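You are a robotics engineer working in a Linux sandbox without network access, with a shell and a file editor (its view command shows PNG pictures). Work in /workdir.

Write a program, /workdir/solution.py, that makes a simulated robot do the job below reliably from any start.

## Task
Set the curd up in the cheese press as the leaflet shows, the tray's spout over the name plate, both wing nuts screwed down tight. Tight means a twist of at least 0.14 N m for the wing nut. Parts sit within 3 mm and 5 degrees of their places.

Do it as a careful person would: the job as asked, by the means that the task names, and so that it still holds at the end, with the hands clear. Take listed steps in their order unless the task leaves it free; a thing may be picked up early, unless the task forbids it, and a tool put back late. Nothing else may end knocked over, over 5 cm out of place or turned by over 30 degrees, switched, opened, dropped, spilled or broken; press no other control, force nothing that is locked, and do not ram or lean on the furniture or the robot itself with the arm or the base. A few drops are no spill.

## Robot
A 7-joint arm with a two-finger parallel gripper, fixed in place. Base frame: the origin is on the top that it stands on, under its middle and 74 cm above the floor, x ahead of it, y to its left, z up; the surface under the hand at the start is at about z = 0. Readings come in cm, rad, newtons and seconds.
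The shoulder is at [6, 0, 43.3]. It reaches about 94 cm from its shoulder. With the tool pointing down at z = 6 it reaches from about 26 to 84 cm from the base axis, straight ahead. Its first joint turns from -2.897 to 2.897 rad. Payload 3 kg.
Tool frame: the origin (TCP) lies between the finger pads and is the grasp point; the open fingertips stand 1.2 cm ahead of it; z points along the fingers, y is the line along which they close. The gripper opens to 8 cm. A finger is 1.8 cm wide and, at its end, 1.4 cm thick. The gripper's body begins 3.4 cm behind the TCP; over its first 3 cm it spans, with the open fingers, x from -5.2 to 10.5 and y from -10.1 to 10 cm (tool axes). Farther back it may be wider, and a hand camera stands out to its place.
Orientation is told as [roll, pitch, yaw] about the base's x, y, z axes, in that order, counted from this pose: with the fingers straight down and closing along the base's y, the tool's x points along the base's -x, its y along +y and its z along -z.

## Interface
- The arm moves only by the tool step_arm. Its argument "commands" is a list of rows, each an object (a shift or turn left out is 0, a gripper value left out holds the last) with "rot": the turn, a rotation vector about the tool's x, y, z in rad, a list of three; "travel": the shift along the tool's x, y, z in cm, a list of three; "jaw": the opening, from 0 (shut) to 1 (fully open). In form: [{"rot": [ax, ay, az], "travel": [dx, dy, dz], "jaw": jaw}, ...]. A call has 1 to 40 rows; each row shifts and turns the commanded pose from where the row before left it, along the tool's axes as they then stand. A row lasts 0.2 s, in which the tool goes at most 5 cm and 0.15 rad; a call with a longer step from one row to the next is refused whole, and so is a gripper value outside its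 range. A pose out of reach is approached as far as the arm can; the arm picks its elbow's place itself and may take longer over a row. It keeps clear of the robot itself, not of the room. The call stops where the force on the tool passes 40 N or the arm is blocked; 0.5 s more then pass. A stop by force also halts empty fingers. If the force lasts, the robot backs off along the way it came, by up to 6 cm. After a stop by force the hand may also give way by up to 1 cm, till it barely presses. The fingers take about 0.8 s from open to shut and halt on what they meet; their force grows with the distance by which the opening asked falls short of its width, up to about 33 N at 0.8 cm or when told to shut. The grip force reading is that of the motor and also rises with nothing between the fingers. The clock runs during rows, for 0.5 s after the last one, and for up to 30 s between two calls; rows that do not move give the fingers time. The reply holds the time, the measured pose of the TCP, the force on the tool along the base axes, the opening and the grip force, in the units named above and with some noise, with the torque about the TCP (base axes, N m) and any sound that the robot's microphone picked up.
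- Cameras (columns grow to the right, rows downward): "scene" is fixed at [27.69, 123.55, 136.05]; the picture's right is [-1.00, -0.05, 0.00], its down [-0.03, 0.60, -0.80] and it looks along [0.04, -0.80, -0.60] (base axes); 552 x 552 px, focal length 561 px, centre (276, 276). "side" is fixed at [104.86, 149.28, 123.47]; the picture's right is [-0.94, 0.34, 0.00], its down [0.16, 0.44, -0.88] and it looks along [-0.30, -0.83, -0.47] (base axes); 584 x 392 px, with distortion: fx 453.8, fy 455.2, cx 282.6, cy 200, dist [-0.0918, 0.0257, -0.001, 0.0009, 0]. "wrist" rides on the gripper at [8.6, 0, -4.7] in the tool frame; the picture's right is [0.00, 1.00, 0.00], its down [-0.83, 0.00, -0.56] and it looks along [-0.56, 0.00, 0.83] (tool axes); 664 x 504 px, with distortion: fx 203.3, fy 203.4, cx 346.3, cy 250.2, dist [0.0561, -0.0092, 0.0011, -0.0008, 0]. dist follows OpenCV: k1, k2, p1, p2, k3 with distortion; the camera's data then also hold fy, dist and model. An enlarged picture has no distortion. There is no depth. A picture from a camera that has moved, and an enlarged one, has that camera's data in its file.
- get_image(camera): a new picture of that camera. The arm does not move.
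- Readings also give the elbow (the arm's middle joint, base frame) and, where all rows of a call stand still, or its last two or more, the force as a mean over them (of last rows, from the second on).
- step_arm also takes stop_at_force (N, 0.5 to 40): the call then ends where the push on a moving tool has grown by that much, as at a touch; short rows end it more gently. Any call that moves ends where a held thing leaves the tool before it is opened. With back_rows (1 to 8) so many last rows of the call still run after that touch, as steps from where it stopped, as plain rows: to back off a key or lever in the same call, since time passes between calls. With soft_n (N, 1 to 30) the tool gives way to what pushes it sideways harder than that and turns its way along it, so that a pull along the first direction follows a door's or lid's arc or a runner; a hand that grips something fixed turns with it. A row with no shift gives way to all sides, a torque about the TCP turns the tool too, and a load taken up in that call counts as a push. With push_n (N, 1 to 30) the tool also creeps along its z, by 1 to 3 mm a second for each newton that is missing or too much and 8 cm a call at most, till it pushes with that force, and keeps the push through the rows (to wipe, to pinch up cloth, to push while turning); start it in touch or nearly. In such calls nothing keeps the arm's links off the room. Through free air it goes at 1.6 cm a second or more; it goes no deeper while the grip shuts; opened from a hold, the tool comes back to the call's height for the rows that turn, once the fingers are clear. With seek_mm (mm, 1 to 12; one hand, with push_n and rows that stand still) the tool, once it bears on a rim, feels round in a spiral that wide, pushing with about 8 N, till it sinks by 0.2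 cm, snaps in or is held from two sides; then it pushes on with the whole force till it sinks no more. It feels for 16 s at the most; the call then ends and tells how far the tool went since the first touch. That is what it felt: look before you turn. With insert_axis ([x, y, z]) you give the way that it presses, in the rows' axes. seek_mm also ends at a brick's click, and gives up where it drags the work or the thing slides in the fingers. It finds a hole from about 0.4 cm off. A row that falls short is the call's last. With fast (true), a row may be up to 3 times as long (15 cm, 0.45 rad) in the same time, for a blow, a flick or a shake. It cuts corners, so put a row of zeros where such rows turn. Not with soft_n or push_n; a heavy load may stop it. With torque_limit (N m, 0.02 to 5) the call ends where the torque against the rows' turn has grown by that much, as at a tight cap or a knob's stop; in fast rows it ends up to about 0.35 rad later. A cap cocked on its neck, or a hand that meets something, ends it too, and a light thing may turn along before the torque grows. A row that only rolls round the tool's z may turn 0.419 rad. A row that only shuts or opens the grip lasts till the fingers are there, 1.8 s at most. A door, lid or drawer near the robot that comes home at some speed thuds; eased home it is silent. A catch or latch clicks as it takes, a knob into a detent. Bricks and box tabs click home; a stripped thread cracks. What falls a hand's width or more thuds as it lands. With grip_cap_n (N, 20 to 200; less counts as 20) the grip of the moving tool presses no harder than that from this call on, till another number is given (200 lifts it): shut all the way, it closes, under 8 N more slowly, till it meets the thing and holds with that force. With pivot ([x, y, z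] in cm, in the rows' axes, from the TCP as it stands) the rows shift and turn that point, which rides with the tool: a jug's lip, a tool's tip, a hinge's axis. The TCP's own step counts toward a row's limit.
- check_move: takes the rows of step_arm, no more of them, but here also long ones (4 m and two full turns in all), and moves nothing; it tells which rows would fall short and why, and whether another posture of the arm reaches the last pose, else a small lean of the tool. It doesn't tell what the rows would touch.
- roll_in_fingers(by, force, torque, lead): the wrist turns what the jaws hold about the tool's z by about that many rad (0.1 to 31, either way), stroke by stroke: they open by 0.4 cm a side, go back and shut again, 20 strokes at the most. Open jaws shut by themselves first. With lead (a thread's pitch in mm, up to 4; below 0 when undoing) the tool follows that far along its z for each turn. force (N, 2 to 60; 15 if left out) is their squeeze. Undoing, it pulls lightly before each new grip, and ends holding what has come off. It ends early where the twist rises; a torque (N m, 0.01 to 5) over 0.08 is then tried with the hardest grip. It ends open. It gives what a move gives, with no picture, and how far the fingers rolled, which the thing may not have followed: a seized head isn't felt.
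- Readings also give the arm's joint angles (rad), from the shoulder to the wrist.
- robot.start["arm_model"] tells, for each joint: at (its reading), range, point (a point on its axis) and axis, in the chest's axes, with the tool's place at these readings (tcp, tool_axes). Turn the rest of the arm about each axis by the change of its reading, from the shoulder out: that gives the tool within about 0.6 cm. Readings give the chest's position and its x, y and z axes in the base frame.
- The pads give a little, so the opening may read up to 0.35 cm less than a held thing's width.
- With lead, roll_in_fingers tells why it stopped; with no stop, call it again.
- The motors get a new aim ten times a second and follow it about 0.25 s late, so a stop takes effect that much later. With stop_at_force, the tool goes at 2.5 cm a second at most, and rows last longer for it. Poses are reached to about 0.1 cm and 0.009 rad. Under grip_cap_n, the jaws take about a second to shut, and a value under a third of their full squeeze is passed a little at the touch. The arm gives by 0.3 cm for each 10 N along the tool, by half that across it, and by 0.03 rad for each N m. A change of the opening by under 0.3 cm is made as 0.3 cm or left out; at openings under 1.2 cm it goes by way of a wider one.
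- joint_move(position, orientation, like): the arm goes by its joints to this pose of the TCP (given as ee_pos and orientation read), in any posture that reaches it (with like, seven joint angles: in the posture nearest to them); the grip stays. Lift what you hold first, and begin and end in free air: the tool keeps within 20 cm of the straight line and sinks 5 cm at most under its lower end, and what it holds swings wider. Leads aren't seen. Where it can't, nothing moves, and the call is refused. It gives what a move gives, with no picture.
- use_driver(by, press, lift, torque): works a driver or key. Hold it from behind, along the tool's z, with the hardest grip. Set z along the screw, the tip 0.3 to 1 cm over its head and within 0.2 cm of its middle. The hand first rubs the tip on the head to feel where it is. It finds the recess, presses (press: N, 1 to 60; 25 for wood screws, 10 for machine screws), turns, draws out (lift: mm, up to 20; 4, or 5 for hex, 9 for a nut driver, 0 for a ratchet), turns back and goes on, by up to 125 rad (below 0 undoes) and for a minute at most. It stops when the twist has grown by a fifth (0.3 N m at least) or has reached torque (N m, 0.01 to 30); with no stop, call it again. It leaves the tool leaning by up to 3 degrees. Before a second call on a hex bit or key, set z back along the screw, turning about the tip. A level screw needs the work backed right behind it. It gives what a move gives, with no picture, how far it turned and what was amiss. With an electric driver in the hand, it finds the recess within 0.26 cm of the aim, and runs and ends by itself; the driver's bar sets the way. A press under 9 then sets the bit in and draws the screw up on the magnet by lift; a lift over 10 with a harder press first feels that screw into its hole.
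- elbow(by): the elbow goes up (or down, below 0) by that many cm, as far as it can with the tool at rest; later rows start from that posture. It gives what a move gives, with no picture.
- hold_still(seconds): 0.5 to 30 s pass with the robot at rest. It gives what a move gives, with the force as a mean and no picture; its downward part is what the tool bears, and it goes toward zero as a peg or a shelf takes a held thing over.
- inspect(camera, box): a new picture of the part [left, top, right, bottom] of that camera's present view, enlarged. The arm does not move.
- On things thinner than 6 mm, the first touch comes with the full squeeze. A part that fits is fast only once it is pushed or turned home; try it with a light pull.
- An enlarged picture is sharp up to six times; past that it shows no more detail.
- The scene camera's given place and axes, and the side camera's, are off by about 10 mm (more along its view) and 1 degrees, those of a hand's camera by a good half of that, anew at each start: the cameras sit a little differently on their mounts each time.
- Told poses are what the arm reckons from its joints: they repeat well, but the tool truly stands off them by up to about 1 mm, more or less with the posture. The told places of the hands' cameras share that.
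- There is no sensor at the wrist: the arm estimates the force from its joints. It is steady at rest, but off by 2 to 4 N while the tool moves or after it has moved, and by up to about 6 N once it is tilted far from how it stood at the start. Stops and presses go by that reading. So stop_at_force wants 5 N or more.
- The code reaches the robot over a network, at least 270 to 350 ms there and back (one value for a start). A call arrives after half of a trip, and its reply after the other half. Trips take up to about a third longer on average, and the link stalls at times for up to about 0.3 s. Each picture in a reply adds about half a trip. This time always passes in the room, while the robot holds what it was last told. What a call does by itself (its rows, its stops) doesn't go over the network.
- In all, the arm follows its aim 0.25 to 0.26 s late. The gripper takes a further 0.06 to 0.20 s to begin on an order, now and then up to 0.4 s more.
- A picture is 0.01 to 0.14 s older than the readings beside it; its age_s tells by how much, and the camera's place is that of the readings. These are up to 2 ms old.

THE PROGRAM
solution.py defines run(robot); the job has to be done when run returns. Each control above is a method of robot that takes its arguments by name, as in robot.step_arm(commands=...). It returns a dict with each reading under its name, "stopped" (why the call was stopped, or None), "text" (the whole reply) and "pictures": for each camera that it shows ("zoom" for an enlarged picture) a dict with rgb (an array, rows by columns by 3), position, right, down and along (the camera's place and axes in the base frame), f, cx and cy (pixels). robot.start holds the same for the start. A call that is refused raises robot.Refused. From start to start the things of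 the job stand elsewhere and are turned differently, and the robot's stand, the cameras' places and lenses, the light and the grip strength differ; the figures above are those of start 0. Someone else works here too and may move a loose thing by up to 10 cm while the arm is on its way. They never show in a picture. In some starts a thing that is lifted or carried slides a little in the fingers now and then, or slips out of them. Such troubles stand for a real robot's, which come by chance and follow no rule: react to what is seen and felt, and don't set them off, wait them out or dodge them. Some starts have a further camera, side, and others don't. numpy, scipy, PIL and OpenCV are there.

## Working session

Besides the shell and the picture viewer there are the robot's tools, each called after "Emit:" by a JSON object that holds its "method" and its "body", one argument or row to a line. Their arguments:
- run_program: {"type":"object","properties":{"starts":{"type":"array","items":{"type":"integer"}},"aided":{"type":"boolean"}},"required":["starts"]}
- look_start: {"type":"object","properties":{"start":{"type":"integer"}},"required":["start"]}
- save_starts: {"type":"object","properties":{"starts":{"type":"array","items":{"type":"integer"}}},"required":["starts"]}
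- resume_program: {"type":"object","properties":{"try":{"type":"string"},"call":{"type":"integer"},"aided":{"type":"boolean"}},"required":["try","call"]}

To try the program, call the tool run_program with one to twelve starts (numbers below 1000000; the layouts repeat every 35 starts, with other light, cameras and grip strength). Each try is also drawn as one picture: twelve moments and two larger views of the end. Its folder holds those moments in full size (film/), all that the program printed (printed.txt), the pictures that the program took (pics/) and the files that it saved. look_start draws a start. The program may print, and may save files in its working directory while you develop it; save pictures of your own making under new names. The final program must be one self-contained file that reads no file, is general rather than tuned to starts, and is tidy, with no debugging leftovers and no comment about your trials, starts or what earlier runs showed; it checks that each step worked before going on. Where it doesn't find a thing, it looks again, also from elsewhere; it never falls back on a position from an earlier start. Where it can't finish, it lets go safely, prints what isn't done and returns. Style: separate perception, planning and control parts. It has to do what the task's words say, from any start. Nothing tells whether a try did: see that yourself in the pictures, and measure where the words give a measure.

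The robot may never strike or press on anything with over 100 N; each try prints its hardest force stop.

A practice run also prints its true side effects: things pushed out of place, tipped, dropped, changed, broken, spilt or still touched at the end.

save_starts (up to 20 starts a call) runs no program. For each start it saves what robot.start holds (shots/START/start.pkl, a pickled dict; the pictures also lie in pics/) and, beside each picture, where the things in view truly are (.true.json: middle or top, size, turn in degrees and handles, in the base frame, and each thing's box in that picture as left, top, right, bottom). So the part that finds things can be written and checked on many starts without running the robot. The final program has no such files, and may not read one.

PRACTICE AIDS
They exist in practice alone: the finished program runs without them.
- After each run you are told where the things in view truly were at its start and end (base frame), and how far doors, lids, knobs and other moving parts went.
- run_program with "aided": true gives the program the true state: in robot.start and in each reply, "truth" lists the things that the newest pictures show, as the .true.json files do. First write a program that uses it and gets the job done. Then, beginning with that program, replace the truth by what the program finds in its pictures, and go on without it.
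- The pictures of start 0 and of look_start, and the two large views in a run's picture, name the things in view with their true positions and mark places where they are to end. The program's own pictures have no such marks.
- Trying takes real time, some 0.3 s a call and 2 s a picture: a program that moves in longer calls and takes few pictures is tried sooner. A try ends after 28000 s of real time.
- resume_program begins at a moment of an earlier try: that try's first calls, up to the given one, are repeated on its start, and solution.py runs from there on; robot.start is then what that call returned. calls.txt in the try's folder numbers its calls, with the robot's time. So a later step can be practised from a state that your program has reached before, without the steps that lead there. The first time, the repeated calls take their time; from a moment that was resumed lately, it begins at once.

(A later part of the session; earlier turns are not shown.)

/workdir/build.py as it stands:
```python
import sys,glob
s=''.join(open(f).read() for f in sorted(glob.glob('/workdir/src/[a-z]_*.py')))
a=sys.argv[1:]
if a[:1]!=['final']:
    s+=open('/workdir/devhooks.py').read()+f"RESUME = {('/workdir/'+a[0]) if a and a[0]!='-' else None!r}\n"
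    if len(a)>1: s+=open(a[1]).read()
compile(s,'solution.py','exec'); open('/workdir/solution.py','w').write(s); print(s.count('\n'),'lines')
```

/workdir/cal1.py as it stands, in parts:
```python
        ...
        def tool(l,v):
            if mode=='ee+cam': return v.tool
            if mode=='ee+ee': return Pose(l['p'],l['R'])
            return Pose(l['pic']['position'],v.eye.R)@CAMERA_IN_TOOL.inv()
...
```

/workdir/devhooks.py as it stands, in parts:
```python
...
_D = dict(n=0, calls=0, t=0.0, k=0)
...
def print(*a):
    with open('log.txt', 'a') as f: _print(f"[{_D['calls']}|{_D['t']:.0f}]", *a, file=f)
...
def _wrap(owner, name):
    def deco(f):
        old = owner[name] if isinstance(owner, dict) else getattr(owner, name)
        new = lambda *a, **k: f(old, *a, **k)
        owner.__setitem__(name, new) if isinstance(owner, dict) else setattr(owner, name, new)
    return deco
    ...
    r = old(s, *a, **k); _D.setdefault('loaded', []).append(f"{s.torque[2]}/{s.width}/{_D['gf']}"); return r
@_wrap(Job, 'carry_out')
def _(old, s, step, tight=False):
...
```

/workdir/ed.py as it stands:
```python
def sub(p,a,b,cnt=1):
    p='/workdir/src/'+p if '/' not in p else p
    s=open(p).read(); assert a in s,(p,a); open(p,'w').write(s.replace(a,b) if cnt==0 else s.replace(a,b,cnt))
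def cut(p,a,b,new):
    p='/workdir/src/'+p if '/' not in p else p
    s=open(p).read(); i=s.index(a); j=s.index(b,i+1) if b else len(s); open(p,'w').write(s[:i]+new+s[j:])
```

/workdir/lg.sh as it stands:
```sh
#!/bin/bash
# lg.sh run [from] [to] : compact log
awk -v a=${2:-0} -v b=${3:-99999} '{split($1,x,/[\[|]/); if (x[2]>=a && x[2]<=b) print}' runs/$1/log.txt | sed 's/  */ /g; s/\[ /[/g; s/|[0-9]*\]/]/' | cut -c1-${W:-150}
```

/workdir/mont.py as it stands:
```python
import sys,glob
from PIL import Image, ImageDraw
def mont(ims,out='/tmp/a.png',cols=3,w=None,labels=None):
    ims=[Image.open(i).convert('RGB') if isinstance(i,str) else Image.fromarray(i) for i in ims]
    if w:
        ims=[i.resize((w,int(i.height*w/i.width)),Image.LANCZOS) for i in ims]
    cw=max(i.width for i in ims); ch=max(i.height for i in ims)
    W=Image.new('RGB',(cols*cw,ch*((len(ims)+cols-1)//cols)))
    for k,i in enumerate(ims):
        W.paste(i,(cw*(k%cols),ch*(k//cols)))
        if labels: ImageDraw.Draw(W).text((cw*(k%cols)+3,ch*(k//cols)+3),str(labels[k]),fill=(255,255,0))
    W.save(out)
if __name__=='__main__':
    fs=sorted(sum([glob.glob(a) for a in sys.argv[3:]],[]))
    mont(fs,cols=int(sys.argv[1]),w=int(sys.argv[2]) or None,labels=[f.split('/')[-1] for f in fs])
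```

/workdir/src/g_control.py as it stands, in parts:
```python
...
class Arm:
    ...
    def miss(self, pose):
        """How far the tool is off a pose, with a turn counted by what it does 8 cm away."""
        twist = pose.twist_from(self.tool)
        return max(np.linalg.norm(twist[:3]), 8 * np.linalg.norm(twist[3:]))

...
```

Emit:
{"method": "run_program", "body": {
  "starts": [83,86,87,54,55,56,57,58,59,60]
}}

```text
start 83: the program ran to its end; ended at 1714 s after 896 calls; force stops 0; side effects: none; picture: runs/028_start83/film.png
truly, at the start (base frame, cm): whey tray middle [68.8, 18.2, 2.3], turned -135.0 degrees; drained curd middle [68.2, 32.2, 3.6], turned -135.0 degrees; cheese mould middle [55.2, 29.0, 4.5], turned -135.0 degrees; follower disc middle [60.6, 40.5, 2.8], turned -54.0 degrees; pressure block middle [38.7, -24.7, 2.0], turned 81.0 degrees; press crossbar middle [42.4, 20.2, 1.9], turned 49.0 degrees; press spring middle [58.7, 21.8, 2.6], turned -163.0 degrees; thick washer middle [38.5, -3.9, 2.3], turned -135.0 degrees; press spring middle [51.3, -6.6, 2.6], turned 85.0 degrees; thick washer middle [33.6, -8.8, 2.3], turned -135.0 degrees; wing nut middle [28.1, -3.3, 2.1], turned 43.0 degrees; wing nut middle [21.6, -8.6, 2.1], turned -131.0 degrees
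truly, at the end (base frame, cm): whey tray middle [49.1, 9.7, 4.8], turned -135.0 degrees; drained curd middle [50.0, 8.9, 6.5], turned 26.0 degrees; cheese mould middle [50.0, 8.9, 7.4], turned -59.0 degrees; follower disc middle [50.1, 8.8, 10.5], turned 107.0 degrees; pressure block middle [50.1, 8.8, 11.3], turned -37.0 degrees; press crossbar middle [49.8, 8.8, 13.4], turned -135.0 degrees; press spring middle [43.9, 2.7, 15.5], turned 158.0 degrees; thick washer middle [55.9, 14.8, 17.1], turned 131.0 degrees; press spring middle [55.8, 14.8, 15.5], turned 65.0 degrees; thick washer middle [43.9, 2.7, 17.1], turned -173.0 degrees; wing nut middle [55.9, 14.8, 18.5], turned -134.0 degrees; wing nut middle [43.9, 2.8, 18.5], turned -127.0 degrees; cheese press bed middle [49.9, 8.8, 9.7], turned -135.0 degrees; grey dairy board middle [48.4, 10.3, 1.3], turned -135.0 degrees; cheese press leaflet middle [87.8, 4.1, 13.3], turned -134.0 degrees

start 86: the program ran to its end; ended at 1796 s after 952 calls; force stops 0; side effects: none; picture: runs/028_start86/film.png
truly, at the start (base frame, cm): whey tray middle [40.8, 66.5, 2.3], turned -90.0 degrees; drained curd middle [25.8, 65.8, 3.6], turned 175.0 degrees; cheese mould middle [40.0, 77.5, 4.5], turned -170.0 degrees; follower disc middle [17.6, 77.7, 2.8], turned 158.0 degrees; pressure block middle [51.2, 16.1, 1.4], turned -159.0 degrees; press crossbar middle [14.9, 45.6, 1.4], turned 89.0 degrees; press spring middle [42.8, 53.3, 2.6], turned 106.0 degrees; thick washer middle [35.0, 29.5, 2.3], turned -90.0 degrees; press spring middle [46.8, 44.6, 2.6], turned 125.0 degrees; thick washer middle [35.0, 22.5, 2.3], turned -90.0 degrees; wing nut middle [34.5, 13.9, 2.1], turned -71.0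 degrees; wing nut middle [26.7, 18.7, 2.1], turned 91.0 degrees
truly, at the end (base frame, cm): whey tray middle [32.8, 46.6, 4.8], turned -90.0 degrees; drained curd middle [34.0, 46.6, 6.5], turned 19.0 degrees; cheese mould middle [34.0, 46.5, 7.4], turned -23.0 degrees; follower disc middle [34.0, 46.5, 10.5], turned 154.0 degrees; pressure block middle [34.0, 46.5, 11.3], turned -83.0 degrees; press crossbar middle [34.0, 46.5, 13.4], turned -90.0 degrees; press spring middle [34.0, 38.0, 15.5], turned -9.0 degrees; thick washer middle [34.0, 38.0, 17.1], turned -178.0 degrees; press spring middle [34.0, 55.0, 15.5], turned 173.0 degrees; thick washer middle [34.0, 55.0, 17.1], turned -114.0 degrees; wing nut middle [34.0, 38.0, 18.5], turned -86.0 degrees; wing nut middle [34.0, 55.0, 18.5], turned -90.0 degrees; cheese press bed middle [34.0, 46.5, 9.7], turned -90.0 degrees; grey dairy board middle [32.0, 46.5, 1.3], turned -90.0 degrees; cheese press leaflet middle [62.5, 64.9, 13.3], turned -86.0 degrees

start 87: the program ran to its end; ended at 1868 s after 960 calls; force stops 0; side effects: none; picture: runs/028_start87/film.png
truly, at the start (base frame, cm): whey tray middle [75.9, 25.2, 2.3], turned -135.0 degrees; drained curd middle [81.5, 41.8, 3.1], turned 41.0 degrees; cheese mould middle [62.4, 39.2, 4.5], turned -19.0 degrees; follower disc middle [72.5, 52.0, 2.2], turned -79.0 degrees; pressure block middle [47.4, -12.6, 2.6], turned -97.0 degrees; press crossbar middle [43.1, 25.2, 1.9], turned 89.0 degrees; press spring middle [39.5, 3.3, 2.6], turned -133.0 degrees; thick washer middle [45.6, 3.2, 2.3], turned -135.0 degrees; press spring middle [54.3, -8.9, 1.4], turned -43.0 degrees; thick washer middle [40.7, -1.8, 2.3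], turned -135.0 degrees; wing nut middle [32.1, -4.9, 2.1], turned 52.0 degrees; wing nut middle [29.2, -2.3, 2.1], turned -100.0 degrees; cheese press bed middle [56.9, 15.9, 9.7], turned -135.0 degrees; grey dairy board middle [55.5, 17.3, 1.3], turned -135.0 degrees; yellow t-shirt middle [64.5, -14.4, 3.2], its own corners (two of the hem, then the upper outer ends) [[60.1, -10.3, 0.2], [64.2, -13.7, 0.1], [59.8, -23.9, 0.1], [66.5, -5.3, 0.1]], the middle of its top edge [69.8, -20.9, 0.3], 19% lying open
truly, at the end (base frame, cm): whey tray middle [56.1, 16.7, 4.8], turned -135.0 degrees; drained curd middle [57.0, 16.1, 6.5], turned 117.0 degrees; cheese mould middle [56.9, 16.0, 7.4], turned 143.0 degrees; follower disc middle [56.9, 15.9, 10.5], turned -43.0 degrees; pressure block middle [57.0, 15.9, 11.3], turned -70.0 degrees; press crossbar middle [56.9, 16.0, 13.4], turned 45.0 degrees; press spring middle [50.9, 10.0, 15.5], turned 22.0 degrees; thick washer middle [50.9, 9.9, 17.1], turned 15.0 degrees; press spring middle [62.9, 22.0, 15.5], turned 15.0 degrees; thick washer middle [62.9, 21.9, 17.1], turned 14.0 degrees; wing nut middle [50.9, 9.9, 18.5], turned -46.0 degrees; wing nut middle [62.9, 21.9, 18.5], turned -44.0 degrees; cheese press bed middle [56.9, 15.9, 9.7], turned -135.0 degrees; grey dairy board middle [55.5, 17.3, 1.3], turned -135.0 degrees; cheese press leaflet middle [94.9, 13.6, 13.3], turned -133.0 degrees

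start 54: the program ran to its end; ended at 511 s after 284 calls; force stops 0; side effects: none; picture: runs/028_start54/film.png
truly, at the start (base frame, cm): whey tray middle [40.8, 61.5, 2.3], turned -90.0 degrees; drained curd middle [30.5, 71.0, 3.6], turned -90.0 degrees; cheese mould middle [25.5, 61.8, 4.5], turned 1.0 degrees; follower disc middle [18.6, 72.3, 2.8], turned 5.0 degrees; pressure block middle [47.8, 16.7, 2.6], turned 158.0 degrees; press crossbar middle [15.0, 41.7, 1.7], turned -67.0 degrees; press spring middle [45.3, 29.0, 2.6], turned -36.0 degrees; thick washer middle [35.0, 24.5, 2.3], turned -90.0 degrees; press spring middle [50.4, 37.2, 0.8], turned 90.0 degrees; thick washer middle [35.0, 17.5, 2.3], turned -90.0 degrees; wing nut middle [23.9, 53.8, 2.1], turned 167.0 degrees; wing nut middle [26.4, 6.5, 1.0], turned 75.0 degrees; yellow t-shirt middle [60.8, 25.5, 3.2], its own corners (two of the hem, then the upper outer ends) [[54.7, 25.2, 0.2], [60.1, 25.7, 0.1], [64.2, 15.4, 0.1], [55.8, 33.3, 0.1]], the middle of its top edge [69.1, 24.6, 0.3], 19% lying open; cheese press bed middle [34.0, 41.5, 9.7], turned -90.0 degrees; grey dairy board middle [32.0, 41.5, 1.3], turned -90.0 degrees; folded green t-shirt middle [59.5, -7.0, 3.1], turned 91.0 degrees
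truly, at the end (base frame, cm): whey tray middle [32.9, 41.5, 4.8], turned -90.0 degrees; drained curd middle [34.0, 41.6, 6.5], turned -144.0 degrees; cheese mould middle [34.0, 41.5, 7.4], turned 155.0 degrees; follower disc middle [34.0, 41.5, 10.5], turned 16.0 degrees; pressure block middle [34.0, 41.5, 11.3], turned -22.0 degrees; press crossbar middle [15.0, 41.7, 1.7], turned -67.0 degrees; press spring middle [45.3, 29.0, 2.6], turned -36.0 degrees; thick washer middle [35.0, 24.5, 2.3], turned -90.0 degrees; press spring middle [50.4, 37.2, 0.8], turned 90.0 degrees; thick washer middle [35.0, 17.5, 2.3], turned -90.0 degrees; wing nut middle [24.1, 53.7, 2.0], turned 167.0 degrees; wing nut middle [26.4, 6.5, 1.0], turned 75.0 degrees; cheese press bed middle [34.0, 41.5, 9.7], turned -90.0 degrees; grey dairy board middle [32.0, 41.5, 1.3], turned -90.0 degrees; yellow t-shirt middle [60.8, 25.5, 3.2], its own corners (two of the hem, then the upper outer ends) [[54.7, 25.2, 0.2], [60.1, 25.7, 0.1], [64.2, 15.4, 0.1], [55.8, 33.3, 0.1]], the middle of its top edge [69.1, 24.6, 0.3], 19% lying open; cheese press leaflet middle [62.9, 64.8, 13.3], turned -85.0 degrees

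start 55: the program ran to its end; ended at 1119 s after 555 calls; force stops 0; side effects: none; picture: runs/028_start55/film.png
truly, at the start (base frame, cm): whey tray middle [40.8, 36.5, 2.3], turned -90.0 degrees; drained curd middle [26.3, 35.3, 3.6], turned 52.0 degrees; cheese mould middle [14.8, 33.1, 4.3], turned -112.0 degrees; follower disc middle [16.5, 52.9, 2.2], turned -66.0 degrees; pressure block middle [44.7, -15.9, 2.6], turned -12.0 degrees; press crossbar middle [20.5, 16.5, 1.9], turned -90.0 degrees; press spring middle [44.9, 4.5, 2.6], turned -173.0 degrees; thick washer middle [35.0, -0.5, 2.3], turned -90.0 degrees; press spring middle [44.9, -0.7, 2.6], turned -48.0 degrees; thick washer middle [35.0, -7.5, 2.3], turned -90.0 degrees; wing nut middle [15.5, 19.1, 1.2], turned 82.0 degrees; wing nut middle [25.5, -9.5, 2.3], turned -90.0 degrees; cheese press bed middle [34.0, 16.5, 9.7], turned -90.0 degrees; grey dairy board middle [32.0, 16.5, 1.3], turned -90.0 degrees; cheese press leaflet middle [62.8, 34.4, 13.3], turned -87.0 degrees
truly, at the end (base frame, cm): whey tray middle [32.8, 16.4, 4.8], turned -90.0 degrees; drained curd middle [34.1, 16.5, 6.5], turned -54.0 degrees; cheese mould middle [14.8, 33.1, 4.3], turned -112.0 degrees; follower disc middle [16.5, 52.9, 2.2], turned -66.0 degrees; pressure block middle [44.7, -15.9, 2.6], turned -12.0 degrees; press crossbar middle [20.5, 16.5, 1.9], turned -90.0 degrees; press spring middle [44.9, 4.5, 2.6], turned -173.0 degrees; thick washer middle [35.0, -0.5, 2.3], turned -90.0 degrees; press spring middle [44.9, -0.7, 2.6], turned -48.0 degrees; thick washer middle [35.0, -7.5, 2.3], turned -90.0 degrees; wing nut middle [15.5, 19.1, 1.2], turned 82.0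 degrees; wing nut middle [25.5, -9.5, 2.3], turned -90.0 degrees; cheese press bed middle [34.0, 16.5, 9.7], turned -90.0 degrees; grey dairy board middle [32.0, 16.5, 1.3], turned -90.0 degrees

start 56: the program ran to its end; ended at 1563 s after 802 calls; force stops 0; side effects: none; picture: runs/028_start56/film.png
truly, at the start (base frame, cm): whey tray middle [35.8, 61.5, 2.3], turned -90.0 degrees; drained curd middle [35.8, 74.5, 3.6], turned 78.0 degrees; cheese mould middle [17.5, 62.9, 4.5], turned -176.0 degrees; follower disc middle [18.6, 76.4, 2.6], turned 174.0 degrees; pressure block middle [41.5, 19.2, 2.6], turned -157.0 degrees; press crossbar middle [10.7, 39.9, 1.9], turned -161.0 degrees; press spring middle [35.4, 23.1, 2.6], turned -52.0 degrees; thick washer middle [30.0, 24.5, 2.3], turned -90.0 degrees; press spring middle [44.9, 51.6, 1.4], turned -154.0 degrees; thick washer middle [30.0, 17.5, 2.3], turned -90.0 degrees; wing nut middle [14.2, 26.2, 2.0], turned -171.0 degrees; wing nut middle [20.5, 15.5, 2.3], turned -90.0 degrees; yellow t-shirt middle [55.8, 25.5, 3.2], its own corners (two of the hem, then the upper outer ends) [[49.7, 25.2, 0.2], [55.1, 25.7, 0.1], [59.2, 15.4, 0.1], [50.8, 33.3, 0.1]], the middle of its top edge [64.1, 24.6, 0.3], 19% lying open; folded green t-shirt middle [54.5, -7.0, 3.1], turned 91.0 degrees; folded blue t-shirt middle [53.5, -7.4, 1.0], turned 89.0 degrees
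truly, at the end (base frame, cm): whey tray middle [27.8, 41.5, 4.8], turned -90.0 degrees; drained curd middle [29.1, 41.5, 6.5], turned -124.0 degrees; cheese mould middle [29.0, 41.6, 7.4], turned -135.0 degrees; follower disc middle [29.0, 41.7, 10.5], turned 6.0 degrees; pressure block middle [29.0, 41.7, 11.3], turned 102.0 degrees; press crossbar middle [28.9, 41.5, 13.4], turned -90.0 degrees; press spring middle [29.0, 32.9, 15.5], turned 52.0 degrees; thick washer middle [29.0, 32.9, 17.1], turned -109.0 degrees; press spring middle [29.0, 50.0, 15.5], turned 85.0 degrees; thick washer middle [29.1, 50.0, 17.1], turned -49.0 degrees; wing nut middle [29.0, 33.0, 18.5], turned -91.0 degrees; wing nut middle [29.0, 50.0, 18.5], turned 91.0 degrees; cheese press bed middle [29.0, 41.5, 9.7], turned -90.0 degrees; grey dairy board middle [27.0, 41.5, 1.3], turned -90.0 degrees; cheese press leaflet middle [58.2, 66.1, 13.3], turned -87.0 degrees

start 57: the program ran to its end; ended at 1788 s after 968 calls; force stops 0; side effects: none; picture: runs/028_start57/film.png
truly, at the start (base frame, cm): whey tray middle [38.0, 66.5, 2.3], turned -178.0 degrees; drained curd middle [32.4, 79.2, 3.6], turned 21.0 degrees; cheese mould middle [23.5, 64.5, 4.5], turned -90.0 degrees; follower disc middle [17.3, 73.6, 2.8], turned 160.0 degrees; pressure block middle [43.0, 17.0, 2.6], turned -90.0 degrees; press crossbar middle [15.4, 37.9, 1.8], turned 14.0 degrees; press spring middle [50.3, 49.1, 0.8], turned -86.0 degrees; thick washer middle [35.0, 29.5, 2.3], turned -90.0 degrees; press spring middle [29.9, 27.6, 2.6], turned 167.0 degrees; thick washer middle [35.0, 22.5, 2.3], turned -90.0 degrees; wing nut middle [17.8, 53.2, 2.0], turned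 175.0 degrees; wing nut middle [25.5, 20.5, 2.3], turned -90.0 degrees; cheese press bed middle [34.0, 46.5, 9.7], turned -90.0 degrees; grey dairy board middle [32.0, 46.5, 1.3], turned -90.0 degrees; yellow t-shirt middle [60.8, 30.5, 3.2], its own corners (two of the hem, then the upper outer ends) [[54.7, 30.2, 0.2], [60.1, 30.7, 0.1], [64.2, 20.4, 0.1], [55.8, 38.3, 0.1]], the middle of its top edge [69.1, 29.6, 0.3], 19% lying open
truly, at the end (base frame, cm): whey tray middle [32.9, 46.5, 4.8], turned -90.0 degrees; drained curd middle [34.0, 46.5, 6.5], turned 171.0 degrees; cheese mould middle [34.0, 46.5, 7.4], turned -90.0 degrees; follower disc middle [34.0, 46.5, 10.5], turned 159.0 degrees; pressure block middle [34.1, 46.5, 11.3], turned -49.0 degrees; press crossbar middle [34.0, 46.5, 13.4], turned 90.0 degrees; press spring middle [33.9, 38.0, 15.5], turned -68.0 degrees; thick washer middle [34.1, 38.0, 17.1], turned -54.0 degrees; press spring middle [34.0, 55.0, 15.5], turned 37.0 degrees; thick washer middle [34.0, 55.0, 17.1], turned 140.0 degrees; wing nut middle [34.1, 55.0, 18.5], turned -91.0 degrees; wing nut middle [34.0, 38.0, 18.5], turned -1.0 degrees; cheese press bed middle [34.0, 46.5, 9.7], turned -90.0 degrees; grey dairy board middle [32.0, 46.5, 1.3], turned -90.0 degrees; cheese press leaflet middle [60.7, 77.0, 13.3], turned -94.0 degrees

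start 58: the program ran to its end; ended at 1517 s after 821 calls; force stops 0; side effects: none; picture: runs/028_start58/film.png
truly, at the start (base frame, cm): whey tray middle [40.8, 61.5, 2.3], turned -90.0 degrees; drained curd middle [40.7, 71.2, 3.6], turned -177.0 degrees; cheese mould middle [23.5, 59.5, 4.5], turned -90.0 degrees; follower disc middle [21.5, 74.7, 2.8], turned 166.0 degrees; pressure block middle [51.2, 16.1, 1.8], turned -90.0 degrees; press crossbar middle [13.1, 51.1, 0.7], turned -95.0 degrees; press spring middle [46.2, 42.2, 2.6], turned 136.0 degrees; thick washer middle [35.0, 24.5, 2.3], turned -90.0 degrees; press spring middle [45.6, 35.7, 2.6], turned 78.0 degrees; thick washer middle [35.0, 17.5, 2.3], turned -90.0 degrees; wing nut middle [21.6, 38.2, 2.1], turned 16.0 degrees; wing nut middle [25.5, 15.5, 2.3], turned -90.0 degrees; cheese press bed middle [34.0, 41.5, 9.7], turned -90.0 degrees; grey dairy board middle [32.0, 41.5, 1.3], turned -90.0 degrees
truly, at the end (base frame, cm): whey tray middle [32.8, 41.5, 4.8], turned -90.0 degrees; drained curd middle [33.9, 41.5, 6.5], turned 11.0 degrees; cheese mould middle [34.1, 41.5, 7.4], turned 157.0 degrees; follower disc middle [34.1, 41.6, 10.5], turned 43.0 degrees; pressure block middle [34.1, 41.5, 11.3], turned 90.0 degrees; press crossbar middle [34.0, 41.5, 13.4], turned 90.0 degrees; press spring middle [33.9, 32.9, 15.5], turned -174.0 degrees; thick washer middle [34.0, 50.0, 17.1], turned -45.0 degrees; press spring middle [34.1, 49.9, 15.5], turned 130.0 degrees; thick washer middle [34.0, 33.0, 17.1], turned -122.0 degrees; wing nut middle [34.0, 50.0, 18.5], turned -89.0 degrees; wing nut middle [33.9, 33.0, 18.5], turned 90.0 degrees;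 cheese press bed middle [34.0, 41.5, 9.7], turned -90.0 degrees; grey dairy board middle [32.0, 41.5, 1.3], turned -90.0 degrees; cheese press leaflet middle [60.2, 57.8, 13.3], turned -88.0 degrees

start 59: the program ran to its end; ended at 1587 s after 827 calls; force stops 0; side effects: none; picture: runs/028_start59/film.png
truly, at the start (base frame, cm): whey tray middle [40.8, 51.5, 2.3], turned -90.0 degrees; drained curd middle [30.6, 64.8, 3.6], turned -73.0 degrees; cheese mould middle [19.4, 48.2, 4.5], turned -15.0 degrees; follower disc middle [13.6, 60.0, 2.2], turned 3.0 degrees; pressure block middle [43.0, 2.0, 2.6], turned -90.0 degrees; press crossbar middle [15.2, 26.8, 1.8], turned -142.0 degrees; press spring middle [47.6, 30.4, 2.6], turned 142.0 degrees; thick washer middle [35.0, 14.5, 2.3], turned -90.0 degrees; press spring middle [45.2, 14.7, 2.6], turned -136.0 degrees; thick washer middle [35.0, 7.5, 2.3], turned -90.0 degrees; wing nut middle [30.2, 4.6, 2.1], turned -148.0 degrees; wing nut middle [25.5, 5.5, 2.3], turned -90.0 degrees; cheese press bed middle [34.0, 31.5, 9.7], turned -90.0 degrees; grey dairy board middle [32.0, 31.5, 1.3], turned -90.0 degrees
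truly, at the end (base frame, cm): whey tray middle [32.8, 31.5, 4.8], turned -90.0 degrees; drained curd middle [34.1, 31.6, 6.5], turned 2.0 degrees; cheese mould middle [34.1, 31.5, 7.4], turned -2.0 degrees; follower disc middle [34.3, 31.6, 10.5], turned 50.0 degrees; pressure block middle [34.3, 31.5, 11.3], turned -48.0 degrees; press crossbar middle [34.0, 31.6, 13.4], turned 90.0 degrees; press spring middle [34.1, 40.0, 15.5], turned 49.0 degrees; thick washer middle [34.0, 23.0, 17.1], turned -1.0 degrees; press spring middle [34.0, 23.1, 15.5], turned -68.0 degrees; thick washer middle [34.1, 40.0, 17.1], turned -143.0 degrees; wing nut middle [34.0, 40.0, 18.5], turned -86.0 degrees; wing nut middle [34.0, 23.0, 18.5], turned -92.0 degrees; cheese press bed middle [34.0, 31.5, 9.7], turned -90.0 degrees; grey dairy board middle [32.0, 31.5, 1.3], turned -90.0 degrees; cheese press leaflet middle [60.2, 56.6, 13.3], turned -89.0 degrees

start 60: the program ran to its end; ended at 1634 s after 888 calls; force stops 0; side effects: none; picture: runs/028_start60/film.png
truly, at the start (base frame, cm): whey tray middle [65.3, 7.6, 2.3], turned -135.0 degrees; drained curd middle [72.3, 14.9, 3.6], turned 25.0 degrees; cheese mould middle [52.7, 20.4, 4.5], turned 38.0 degrees; follower disc middle [56.6, 35.2, 2.6], turned -97.0 degrees; pressure block middle [30.1, -31.2, 2.6], turned 7.0 degrees; press crossbar middle [36.8, 7.8, 1.9], turned -135.0 degrees; press spring middle [53.4, -7.6, 2.6], turned 44.0 degrees; thick washer middle [35.0, -14.5, 2.3], turned -135.0 degrees; press spring middle [50.1, -15.6, 2.6], turned -138.0 degrees; thick washer middle [30.1, -19.4, 2.3], turned -135.0 degrees; wing nut middle [26.9, 5.5, 1.0], turned 0.0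 degrees; wing nut middle [21.9, -14.1, 2.3], turned -135.0 degrees; cheese press bed middle [46.3, -1.8, 9.7], turned -135.0 degrees; grey dairy board middle [44.9, -0.3, 1.3], turned -135.0 degrees; cheese press leaflet middle [76.3, -9.5, 13.3], turned -132.0 degrees
truly, at the end (base frame, cm): whey tray middle [45.4, -0.8, 4.8], turned -135.0 degrees; drained curd middle [46.3, -1.7, 6.5], turned 135.0 degrees; cheese mould middle [46.3, -1.7, 7.4], turned 144.0 degrees; follower disc middle [46.4, -1.6, 10.5], turned -44.0 degrees; pressure block middle [46.4, -1.6, 11.3], turned 45.0 degrees; press crossbar middle [46.2, -1.8, 13.4], turned -135.0 degrees; press spring middle [52.3, 4.3, 15.5], turned 113.0 degrees; thick washer middle [52.3, 4.3, 17.1], turned -48.0 degrees; press spring middle [40.2, -7.7, 15.5], turned 146.0 degrees; thick washer middle [40.3, -7.8, 17.1], turned -47.0 degrees; wing nut middle [40.3, -7.8, 18.5], turned -89.0 degrees; wing nut middle [52.3, 4.3, 18.5], turned -139.0 degrees; cheese press bed middle [46.3, -1.7, 9.7], turned -135.0 degrees; grey dairy board middle [44.9, -0.3, 1.3], turned -135.0 degrees; cheese press leaflet middle [76.3, -9.5, 13.3], turned -132.0 degrees
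```

```bash
cd /workdir; for s in 83 86 87 54 55 56 57 58 59 60; do echo "== $s"; W=130 ./lg.sh 028_start$s | grep "Setback\|SEEK\|BAD\|False\|Stopped\|Trace\|Error\|left out\|check " | grep -v "plan seat\|stroke\|seat check.*ok" | head -12; done
```

```text
== 83
[314] Setback with the spring: the spring has gone from under the hand
[330] seat check spring: 0.01 off [-0.06 -0.04 1.18] tilt 0.2 BAD
[383] SEEK [-0.32 0.17 -1.33] time: 673.7
[385] SEEK [0.01 -0.01 -0.03] time: 679.7
[385] lower False [-0.3 0.19 2.83] drop 0.0 F [-0.5 -0.3 -1.3]
[396] SEEK [-0.19 0.22 -1.41] time: 699.8
[398] SEEK [0.01 -0.1 -0.22] time: 711.0
[398] lower False [-0.18 0.16 2.52] drop 0.0 F [-0.9 -0.3 -0.4]
[408] SEEK [-0.41 0.23 -1.41] time: 733.7
[410] SEEK [0.05 -0.05 -0.24] time: 743.1
[410] lower False [-0.33 0.2 2.48] drop 0.0 F [-1.2 0.3 -0.9]
[420] SEEK [-0.09 0.19 -1.48] time: 763.0
== 86
[101] close False 5.8 4.98 1.6
[103] Setback with the curd: the fingers did not close on the curd as they should
[489] SEEK [-0.09 0. -0.47] time: 889.0
[491] SEEK [0.08 -0.08 0.01] time: 895.8
[491] lower False [0.06 -0.02 1.36] drop 0.0 F [0.6 1.3 0.6]
[499] SEEK [0.03 -0.04 -0.04] time: 912.7
[499] lower False [0.06 -0.01 1.36] drop 0.0 F [0.6 1.2 2.1]
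[510] SEEK [0.01 0.01 -1.95] time: 932.9
[643] Setback with the wing nut: the wing nut has gone from under the hand
== 87
[531] SEEK [-0.06 -0.04 -1.85] time: 1003.7
[645] Setback with the wing nut: the arm fell short of a pose
[656] Setback with the wing nut: the arm fell short of a pose
[667] Setback with the wing nut: the arm fell short of a pose
[678] Setback with the wing nut: the arm fell short of a pose
[689] Setback with the wing nut: the arm fell short of a pose
== 54
[225] Setback with the block: the part has slipped from the fingers
[280] Setback with the block: the seat is not seen where it was
[280] Setback with the block: no free pose was found for the hand
[280] Setback with the block: no free pose was found for the hand
[280] Setback with the block: no free pose was found for the hand
[280] Setback with the block: no free pose was found for the hand
[280] Setback with the block: no free pose was found for the hand
[280] Setback with the block: no free pose was found for the hand
[280] Setback with the block: no free pose was found for the hand
[280] Stopped, as the block gave too many setbacks. Not done: seat a block, seat a crossbar, seat a spring, seat a spring, seat a 
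== 55
[147] Setback with the mould: the arm fell short of a pose
[197] Setback with the mould: the arm fell short of a pose
[246] Setback with the mould: the arm fell short of a pose
[300] Setback with the mould: the arm fell short of a pose
[349] Setback with the mould: the arm fell short of a pose
[399] Setback with the mould: the arm fell short of a pose
[453] Setback with the mould: the arm fell short of a pose
[503] Setback with the mould: the arm fell short of a pose
[552] Setback with the mould: the arm fell short of a pose
[552] Stopped, as the mould gave too many setbacks. Not done: seat a mould, seat a follower, seat a block, seat a crossbar, seat a
== 56
[361] SEEK [0.03 0.04 -2.6 ] time: 666.9
[363] SEEK [0.08 -0.06 -0.17] time: 676.8
[363] lower False [0.09 0.05 1.28] drop 0.0 F [-1.2 -1.1 1.8]
[404] Setback with the washer: the washer was not lifted
== 57
[373] SEEK [-0.02 0. -1.87] time: 649.2
[490] Setback with the wing nut: the part has slipped from the fingers
[683] Setback with the wing nut: the wing nut was not lifted
== 58
[680] Setback with the wing nut: the arm fell short of a pose
== 59
[317] SEEK [0.01 0. 0.02] time: 553.4
[317] lower False [-0.01 0.09 1.33] drop 0.0 F [-1.7 -3.5 3.7]
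[326] SEEK [-0.05 0. -2.08] time: 573.7
[370] SEEK [-0.22 -0.06 -2.81] time: 649.8
[372] SEEK [0.03 0. -2.02] time: 656.3
[453] SEEK [-0.09 -0.04 -1.96] time: 801.2
[629] Setback with the wing nut: the arm fell short of a pose
== 60
[391] SEEK [0.08 0.11 -2.83] time: 675.0
[393] SEEK [0.06 -0.03 -1.98] time: 681.7
[435] SEEK [-0.03 0.07 -1.72] time: 752.2
[682] Setback with the wing nut: the seat is not seen where it was
```

```bash
cd /workdir && for s in 59 56 83 60 87; do echo "== $s"; W=110 ./lg.sh 028_start$s | awk '/STEP/{k=$3} (k=="curd"||k=="mould"||k=="follower") && /seat shift|lower|seat check/' | sed 's/ F \[.*//' | tr '\n' ' '; echo; done
```

```text
== 59
[102] seat shift [-0. 0.07 0. ] [108] lower True [0.05 -0.02 -0.06] drop 0.0 [118] seat check curd: 0.81 off [0.09 0.03 -0.09] tilt 0.4 ok [142] seat shift [0.11 -0.07 0. ] [150] lower True [-0. -0.02 0.02] drop 0.0 [159] seat check mould: 0.69 off [0.02 -0. -0.09] tilt 0.6 ok [159] STEP follower 0 cpu 28 [167] exam follower at [-28.39 -20.64 2.12] axis [-0. -0.27 0.96] [0.59, 0.6] [183] seat shift [0.06 0.02 0. ] [190] lower True [0.06 0. -0.07] drop 0.0 [200] seat check follower: 0.82 off [0.06 0.03 -0.15] tilt 0.2 ok 
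== 56
[99] seat shift [0.05 -0.05 0. ] [105] lower True [0.03 0. -0.07] drop 0.0 [114] seat check curd: 0.79 off [0.05 0.01 -0.01] tilt 0.1 ok [138] seat shift [-0.04 0.03 0. ] [144] lower True [-0.02 0.04 -0.02] drop 0.0 [153] seat check mould: 0.71 off [-0.01 0.04 -0.06] tilt 0.2 ok [153] STEP follower 0 cpu 30 [161] exam follower at [-34.88 -10.29 2.55] axis [-0.38 0. 0.93] [0.77, 0.78] [179] seat shift [0.01 0.09 0. ] [187] lower True [-0. -0.03 -0.05] drop 0.0 [197] seat check follower: 0.89 off [-0.01 0.1 -0.08] tilt 0.1 ok 
== 83
[103] seat shift [0.01 -0.04 0. ] [109] lower True [0.09 0.03 0.02] drop 0.0 [119] seat check curd: 0.83 off [0.21 0.01 -0.09] tilt 0.8 ok [150] seat shift [-0.01 -0.03 0. ] [158] lower True [0.05 0.06 0.11] drop 0.0 [167] seat check mould: 0.73 off [0.14 0. -0.04] tilt 0.4 ok [167] STEP follower 0 cpu 29 [175] exam follower at [-29.94 -14.92 2.76] axis [0. 0. 1.] [0.48, 0.85] [196] seat shift [0.12 0.01 0. ] [203] lower True [-0.02 0. -0.01] drop 0.0 [213] seat check follower: 0.80 off [0.17 -0.03 -0.01] tilt 0.4 ok 
== 60
[106] seat shift [-0.03 -0.08 0. ] [110] lower True [0.03 0.01 -0.06] drop 0.0 [120] seat check curd: 0.78 off [-0. 0.04 -0.1 ] tilt 0.4 ok [146] seat shift [0.05 -0.02 0. ] [154] lower True [-0.02 0.02 -0.04] drop 0.0 [164] seat check mould: 0.73 off [-0.06 0.13 -0.08] tilt 0.9 ok [164] STEP follower 0 cpu 33 [173] exam follower at [-33.32 -18.87 2.38] axis [-0. -0.38 0.92] [0.77, 0.81] [190] seat shift [0.01 -0.01 0. ] [198] lower True [-0. 0.02 0.35] drop 0.5 [207] seat check follower: 0.88 off [0.01 0.05 -0.09] tilt 0.1 ok 
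== 87
[170] seat shift [0. 0.05 0. ] [176] lower True [0.03 0.09 -0.1 ] drop 0.0 [185] seat check curd: 0.84 off [0.06 0.06 -0.06] tilt 0.1 ok [209] seat shift [-0.02 -0.02 0. ] [217] lower True [0.07 -0.01 -0.05] drop 0.0 [226] seat check mould: 0.78 off [-0. -0.04 -0.05] tilt 0.3 ok [226] STEP follower 0 cpu 150 [234] exam follower at [-36.54 -14.46 2.16] axis [-0.24 0. 0.97] [0.85, 0.92] [263] exam follower at [-22.05 -12.12 2.71] axis [-0. 0. 1.] [0.9, 0.56] [281] seat shift [0.02 -0.01 0. ] [289] lower True [-0.01 -0.05 -0.05] drop 0.0 [299] seat check follower: 0.88 off [0.02 -0.02 -0.09] tilt 0.1 ok 
```

```bash
cd /workdir && W=170 ./lg.sh 028_start54 195 281 | head -22; W=170 ./lg.sh 028_start55 100 200;  W=170 ./lg.sh 028_start87 630 730; W=170 ./lg.sh 028_start58 660 690; W=170 ./lg.sh 028_start59 610 640
```

```text
[201] seat check follower: 0.89 off [-0.01 0.08 -0.05] tilt 0.1 ok
[201] STEP block 0 cpu 36
[209] exam block at [24.8 13.78 2.55] axis [-0. 0. 1.] [0.82, 0.86]
[209] plan seat=True 0.2+0.2 tilt 0>0 lean 0 grip [0. 0. 2.5] w 3.8 cpu 0
[221] hand 0.88 d [0.02 0. 0.03] rot [-0.3 0.2 0. ] w 3.71
[223] STOP row 6: the held thing left the tool [47.35, 18.65, 20.21] [0.0, -0.1, -0.6]
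[223] SOUND ['heard: thud']
[225] Setback with the block: the part has slipped from the fingers
[235] press [33.94 41.52 0.01] -89.96 0.67
[254] SURVEY ['blo[24. 17.]', 'cro[-0. -19.]', 'spr[13. 11.]', 'spr[4. 16.]', 'was[24. 1.]', 'was[17. 1.]', 'win[-12. -10.]', 'win[35. -8.]']
[262] exam block at [24.4 17.16 1.87] axis [-0.07 1. 0. ] [0.84, 0.77]
[262] plan seat=True 1.3+0.8 tilt 15>75 lean 0 grip [-0.29 0. 1.98] w 3.8 cpu 1
[273] hand 0.87 d [-0.05 -0. 0.09] rot [0. 4.7 -0.1] w 3.71
[280] hand 0.79 d [0. 0. -0.03] rot [-0. 4.3 0.2] w 3.71
[280] Setback with the block: the seat is not seen where it was
[280] Setback with the block: no free pose was found for the hand
[280] Setback with the block: no free pose was found for the hand
[280] Setback with the block: no free pose was found for the hand
[280] Setback with the block: no free pose was found for the hand
[280] Setback with the block: no free pose was found for the hand
[280] Setback with the block: no free pose was found for the hand
[280] Setback with the block: no free pose was found for the hand
[107] close True 5.8 5.06 4.7
[110] hand 0.89 d [-0.05 0.01 0.12] rot [-0. -0.1 0.2] w 5.04
[115] hand 0.64 d [0.06 -0.02 0.19] rot [0.6 1. -0.1] w 5.06
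[115] seat shift [-0.01 -0.04 0. ]
[121] lower True [0.1 -0.01 -0.03] drop 0.0 F [-1. -1.3 -0.2]
[131] seat check curd: 0.81 off [0.13 -0.02 -0.02] tilt 0.1 ok
[131] STEP mould 0 cpu 26
[139] exam mould at [-16.58 -19.19 4.24] axis [-0. -0.32 0.95] [0.73, 0.73]
[139] plan seat=True 0.5+0.4 tilt 18>0 lean 0 grip [0. 0. 5.3] w 7.4 cpu 0
[147] Setback with the mould: the arm fell short of a pose
[157] press [33.93 16.47 -0.02] -90.17 0.61
[178] SURVEY ['mou[-17. -19.]', 'fol[-36. -18.]', 'blo[32. 11.]', 'cro[0. -14.]', 'spr[17. 11.]', 'spr[12. 11.]', 'was[24. 1.]', 'was[17. 1.]', 'win[26. -8.]', 'win[9. 27
[187] exam mould at [-16.54 -19.2 4.26] axis [-0. -0.31 0.95] [0.74, 0.79]
[187] plan seat=True 0.5+0.4 tilt 18>0 lean 0 grip [0. 0. 5.3] w 7.4 cpu 0
[197] Setback with the mould: the arm fell short of a pose
[631] STOP row 7: F [62.92, 21.97, 19.62] [-0.3, -0.5, -1.1]
[631] lower True [0.01 -0.02 0.07] drop 0.0 F [-0.3 -0.5 -1.1]
[633] STOP row 4: F [62.89, 21.96, 19.61] [0.8, -0.1, -0.2]
[633] thread True -0.01 [0.8 -0.1 -0.2] [0.1 -0.17 -0.03]
[645] Setback with the wing nut: the arm fell short of a pose
[656] Setback with the wing nut: the arm fell short of a pose
[667] Setback with the wing nut: the arm fell short of a pose
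[678] Setback with the wing nut: the arm fell short of a pose
[689] Setback with the wing nut: the arm fell short of a pose
[702] press [56.9 15.95 -0. ] -134.9 0.58
[709] seat check wing nut: 0.85 off [0.01 0.01 0.02] tilt 0.5 ok
[718] nut -1 z 18.14 d [-0.01 -0. 0.02] dyaw 1 sup 0.88 q [-0.32 0.67 0.72 1.96 -0.64 0.75 -2.21]
[661] hand 0.78 d [-0. -0. 0.] rot [0.3 0. -0.4] w 1.6
[661] seat shift [-0.13 -0.09 0. ]
[666] STOP row 7: F [34.03, 32.76, 19.71] [-1.1, 1.4, 1.9]
[666] lower True [0.01 0.01 0.1 ] drop 0.0 F [-1.1 1.4 1.9]
[668] STOP row 4: F [33.88, 33.01, 19.68] [0.4, 1.0, 1.3]
[668] thread True -0.03 [0.4 1. 1.3] [-0.05 0.26 -0.09]
[680] Setback with the wing nut: the arm fell short of a pose
[689] press [34.23 41.42 -0.06] -90.29 0.53
[617] exam wing nut at [26.02 -8.5 2.23] axis [0. 0. 1.] [0.79, 0.29]
[617] plan seat=True 4.2+0.2 tilt 10>10 lean 0 grip [0.15 0. 1.54] w 1.6 cpu 0
[629] Setback with the wing nut: the arm fell short of a pose
[637] press [34.14 31.4 -0.01] -90.25 0.66
```

```bash
cd /workdir && sed -n 633,657p runs/028_start87/calls.txt | tr '\n' ';'; echo; sed -n 668,681p runs/028_start58/calls.txt | tr '\n' ';'; echo; sed -n 617,630p runs/028_start59/calls.txt | tr '\n' ';'; echo;  sed -n 139,148p runs/028_start55/calls.txt | tr '\n' ';'; ls runs/028_start87/state_*; cat >> devhooks.py <<'EOF'
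EOF
python3 - <<'EOF'
from ed import sub
sub('/workdir/devhooks.py',"@_wrap(Job, 'carry_out')","""@_wrap(Arm, 'follow')
def _(old, s, poses, *a, **k):
    q = s.joints; r = old(s, poses, *a, **k)
    if not r and len(poses) > 1 and not k and s.miss(poses[-1]) > 0.5:
        i = int(np.argmin([s.miss(p) for p in poses])); print(f'   SHORT {i}/{len(poses)} at', s.tool.p, 'miss', round(s.miss(poses[i]), 1), 'q', q, '>', s.joints, 'goal', poses[-1].p, [l for l in _D['text'].split('\\n') if 'short' in l][:1])
    return r
@_wrap(Job, 'carry_out')""")
EOF
cat > x_a.py <<'EOF'
MOST_SETBACKS = 1
@_wrap(Job, 'withdraw')
def _(old, s): pass
EOF
python3 build.py runs/028_start55/state_131.pkl x_a.py; python3 mont.py 3 520 runs/028_start54/ov_0280*hand* runs/028_start55/ov_0139*exam* runs/028_start55/film/00_0s.png
```

```text
633 1209.5 s step_arm;634 1210.9 s step_arm;635 1212.6 s step_arm;636 1214.3 s step_arm;637 1215.5 s elbow;638 1216.8 s step_arm;639 1217.9 s step_arm;640 1219.3 s elbow;641 1220.5 s step_arm;642 1221.6 s step_arm;643 1222.9 s elbow;644 1224.2 s step_arm;645 1225.2 s step_arm;646 1226.7 s step_arm;647 1227.8 s step_arm;648 1229.2 s elbow;649 1230.5 s step_arm;650 1231.5 s step_arm;651 1232.9 s elbow;652 1234.2 s step_arm;653 1235.2 s step_arm;654 1236.4 s elbow;655 1237.7 s step_arm;656 1238.8 s step_arm;657 1240.3 s step_arm;
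668 1183.2 s step_arm;669 1184.5 s step_arm;670 1186.0 s step_arm;671 1187.2 s elbow;672 1188.4 s step_arm;673 1189.7 s step_arm;674 1190.9 s elbow;675 1192.1 s step_arm;676 1193.2 s step_arm;677 1194.3 s elbow;678 1195.6 s step_arm;679 1196.6 s step_arm;680 1198.0 s step_arm;681 1199.1 s step_arm;
617 1123.4 s inspect;618 1127.4 s step_arm;619 1130.3 s step_arm;620 1132.4 s joint_move;621 1135.0 s step_arm;622 1136.1 s step_arm;623 1137.8 s step_arm;624 1139.8 s step_arm;625 1140.8 s step_arm;626 1142.4 s step_arm;627 1144.4 s step_arm;628 1145.5 s step_arm;629 1147.2 s step_arm;630 1148.7 s step_arm;
139 267.1 s inspect;140 270.4 s step_arm;141 273.3 s step_arm;142 276.2 s step_arm;143 277.9 s step_arm;144 279.8 s step_arm;145 281.5 s step_arm;146 283.5 s step_arm;147 285.1 s step_arm;148 286.5 s step_arm;runs/028_start87/state_185.pkl
runs/028_start87/state_226.pkl
runs/028_start87/state_299.pkl
runs/028_start87/state_335.pkl
runs/028_start87/state_373.pkl
runs/028_start87/state_40.pkl
runs/028_start87/state_415.pkl
runs/028_start87/state_455.pkl
runs/028_start87/state_499.pkl
runs/028_start87/state_540.pkl
runs/028_start87/state_76.pkl
runs/028_start87/state_761.pkl
runs/028_start87/state_882.pkl
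runs/028_start87/state_919.pkl
2944 lines
```

View /tmp/a.png

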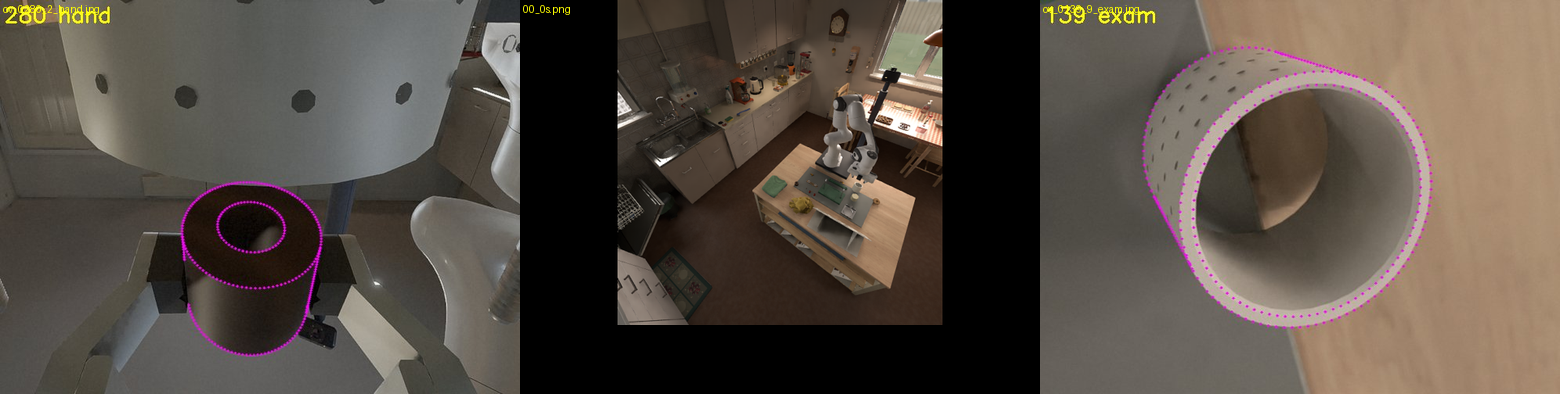

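Emit:
{"method": "resume_program", "body": {
  "try": "028_start55",
  "call": 131
}}

```text
start 55: the program ran to its end; ended at 286 s after 16 calls; force stops 0; side effects: none; picture: runs/029_start55/film.png
truly, at the start (base frame, cm): whey tray middle [40.8, 36.5, 2.3], turned -90.0 degrees; drained curd middle [26.3, 35.3, 3.6], turned 52.0 degrees; cheese mould middle [14.8, 33.1, 4.3], turned -112.0 degrees; follower disc middle [16.5, 52.9, 2.2], turned -66.0 degrees; pressure block middle [44.7, -15.9, 2.6], turned -12.0 degrees; press crossbar middle [20.5, 16.5, 1.9], turned -90.0 degrees; press spring middle [44.9, 4.5, 2.6], turned -173.0 degrees; thick washer middle [35.0, -0.5, 2.3], turned -90.0 degrees; press spring middle [44.9, -0.7, 2.6], turned -48.0 degrees; thick washer middle [35.0, -7.5, 2.3], turned -90.0 degrees; wing nut middle [15.5, 19.1, 1.2], turned 82.0 degrees; wing nut middle [25.5, -9.5, 2.3], turned -90.0 degrees; cheese press bed middle [34.0, 16.5, 9.7], turned -90.0 degrees; grey dairy board middle [32.0, 16.5, 1.3], turned -90.0 degrees; cheese press leaflet middle [62.8, 34.4, 13.3], turned -87.0 degrees
truly, at the end (base frame, cm): whey tray middle [32.8, 16.4, 4.8], turned -90.0 degrees; drained curd middle [34.1, 16.5, 6.5], turned -54.0 degrees; cheese mould middle [14.8, 33.1, 4.3], turned -112.0 degrees; follower disc middle [16.5, 52.9, 2.2], turned -66.0 degrees; pressure block middle [44.7, -15.9, 2.6], turned -12.0 degrees; press crossbar middle [20.5, 16.5, 1.9], turned -90.0 degrees; press spring middle [44.9, 4.5, 2.6], turned -173.0 degrees; thick washer middle [35.0, -0.5, 2.3], turned -90.0 degrees; press spring middle [44.9, -0.7, 2.6], turned -48.0 degrees; thick washer middle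 [35.0, -7.5, 2.3], turned -90.0 degrees; wing nut middle [15.5, 19.1, 1.2], turned 82.0 degrees; wing nut middle [25.5, -9.5, 2.3], turned -90.0 degrees; grey dairy board middle [32.0, 16.5, 1.3], turned -90.0 degrees; cheese press bed middle [34.0, 16.5, 9.7], turned -90.0 degrees
```

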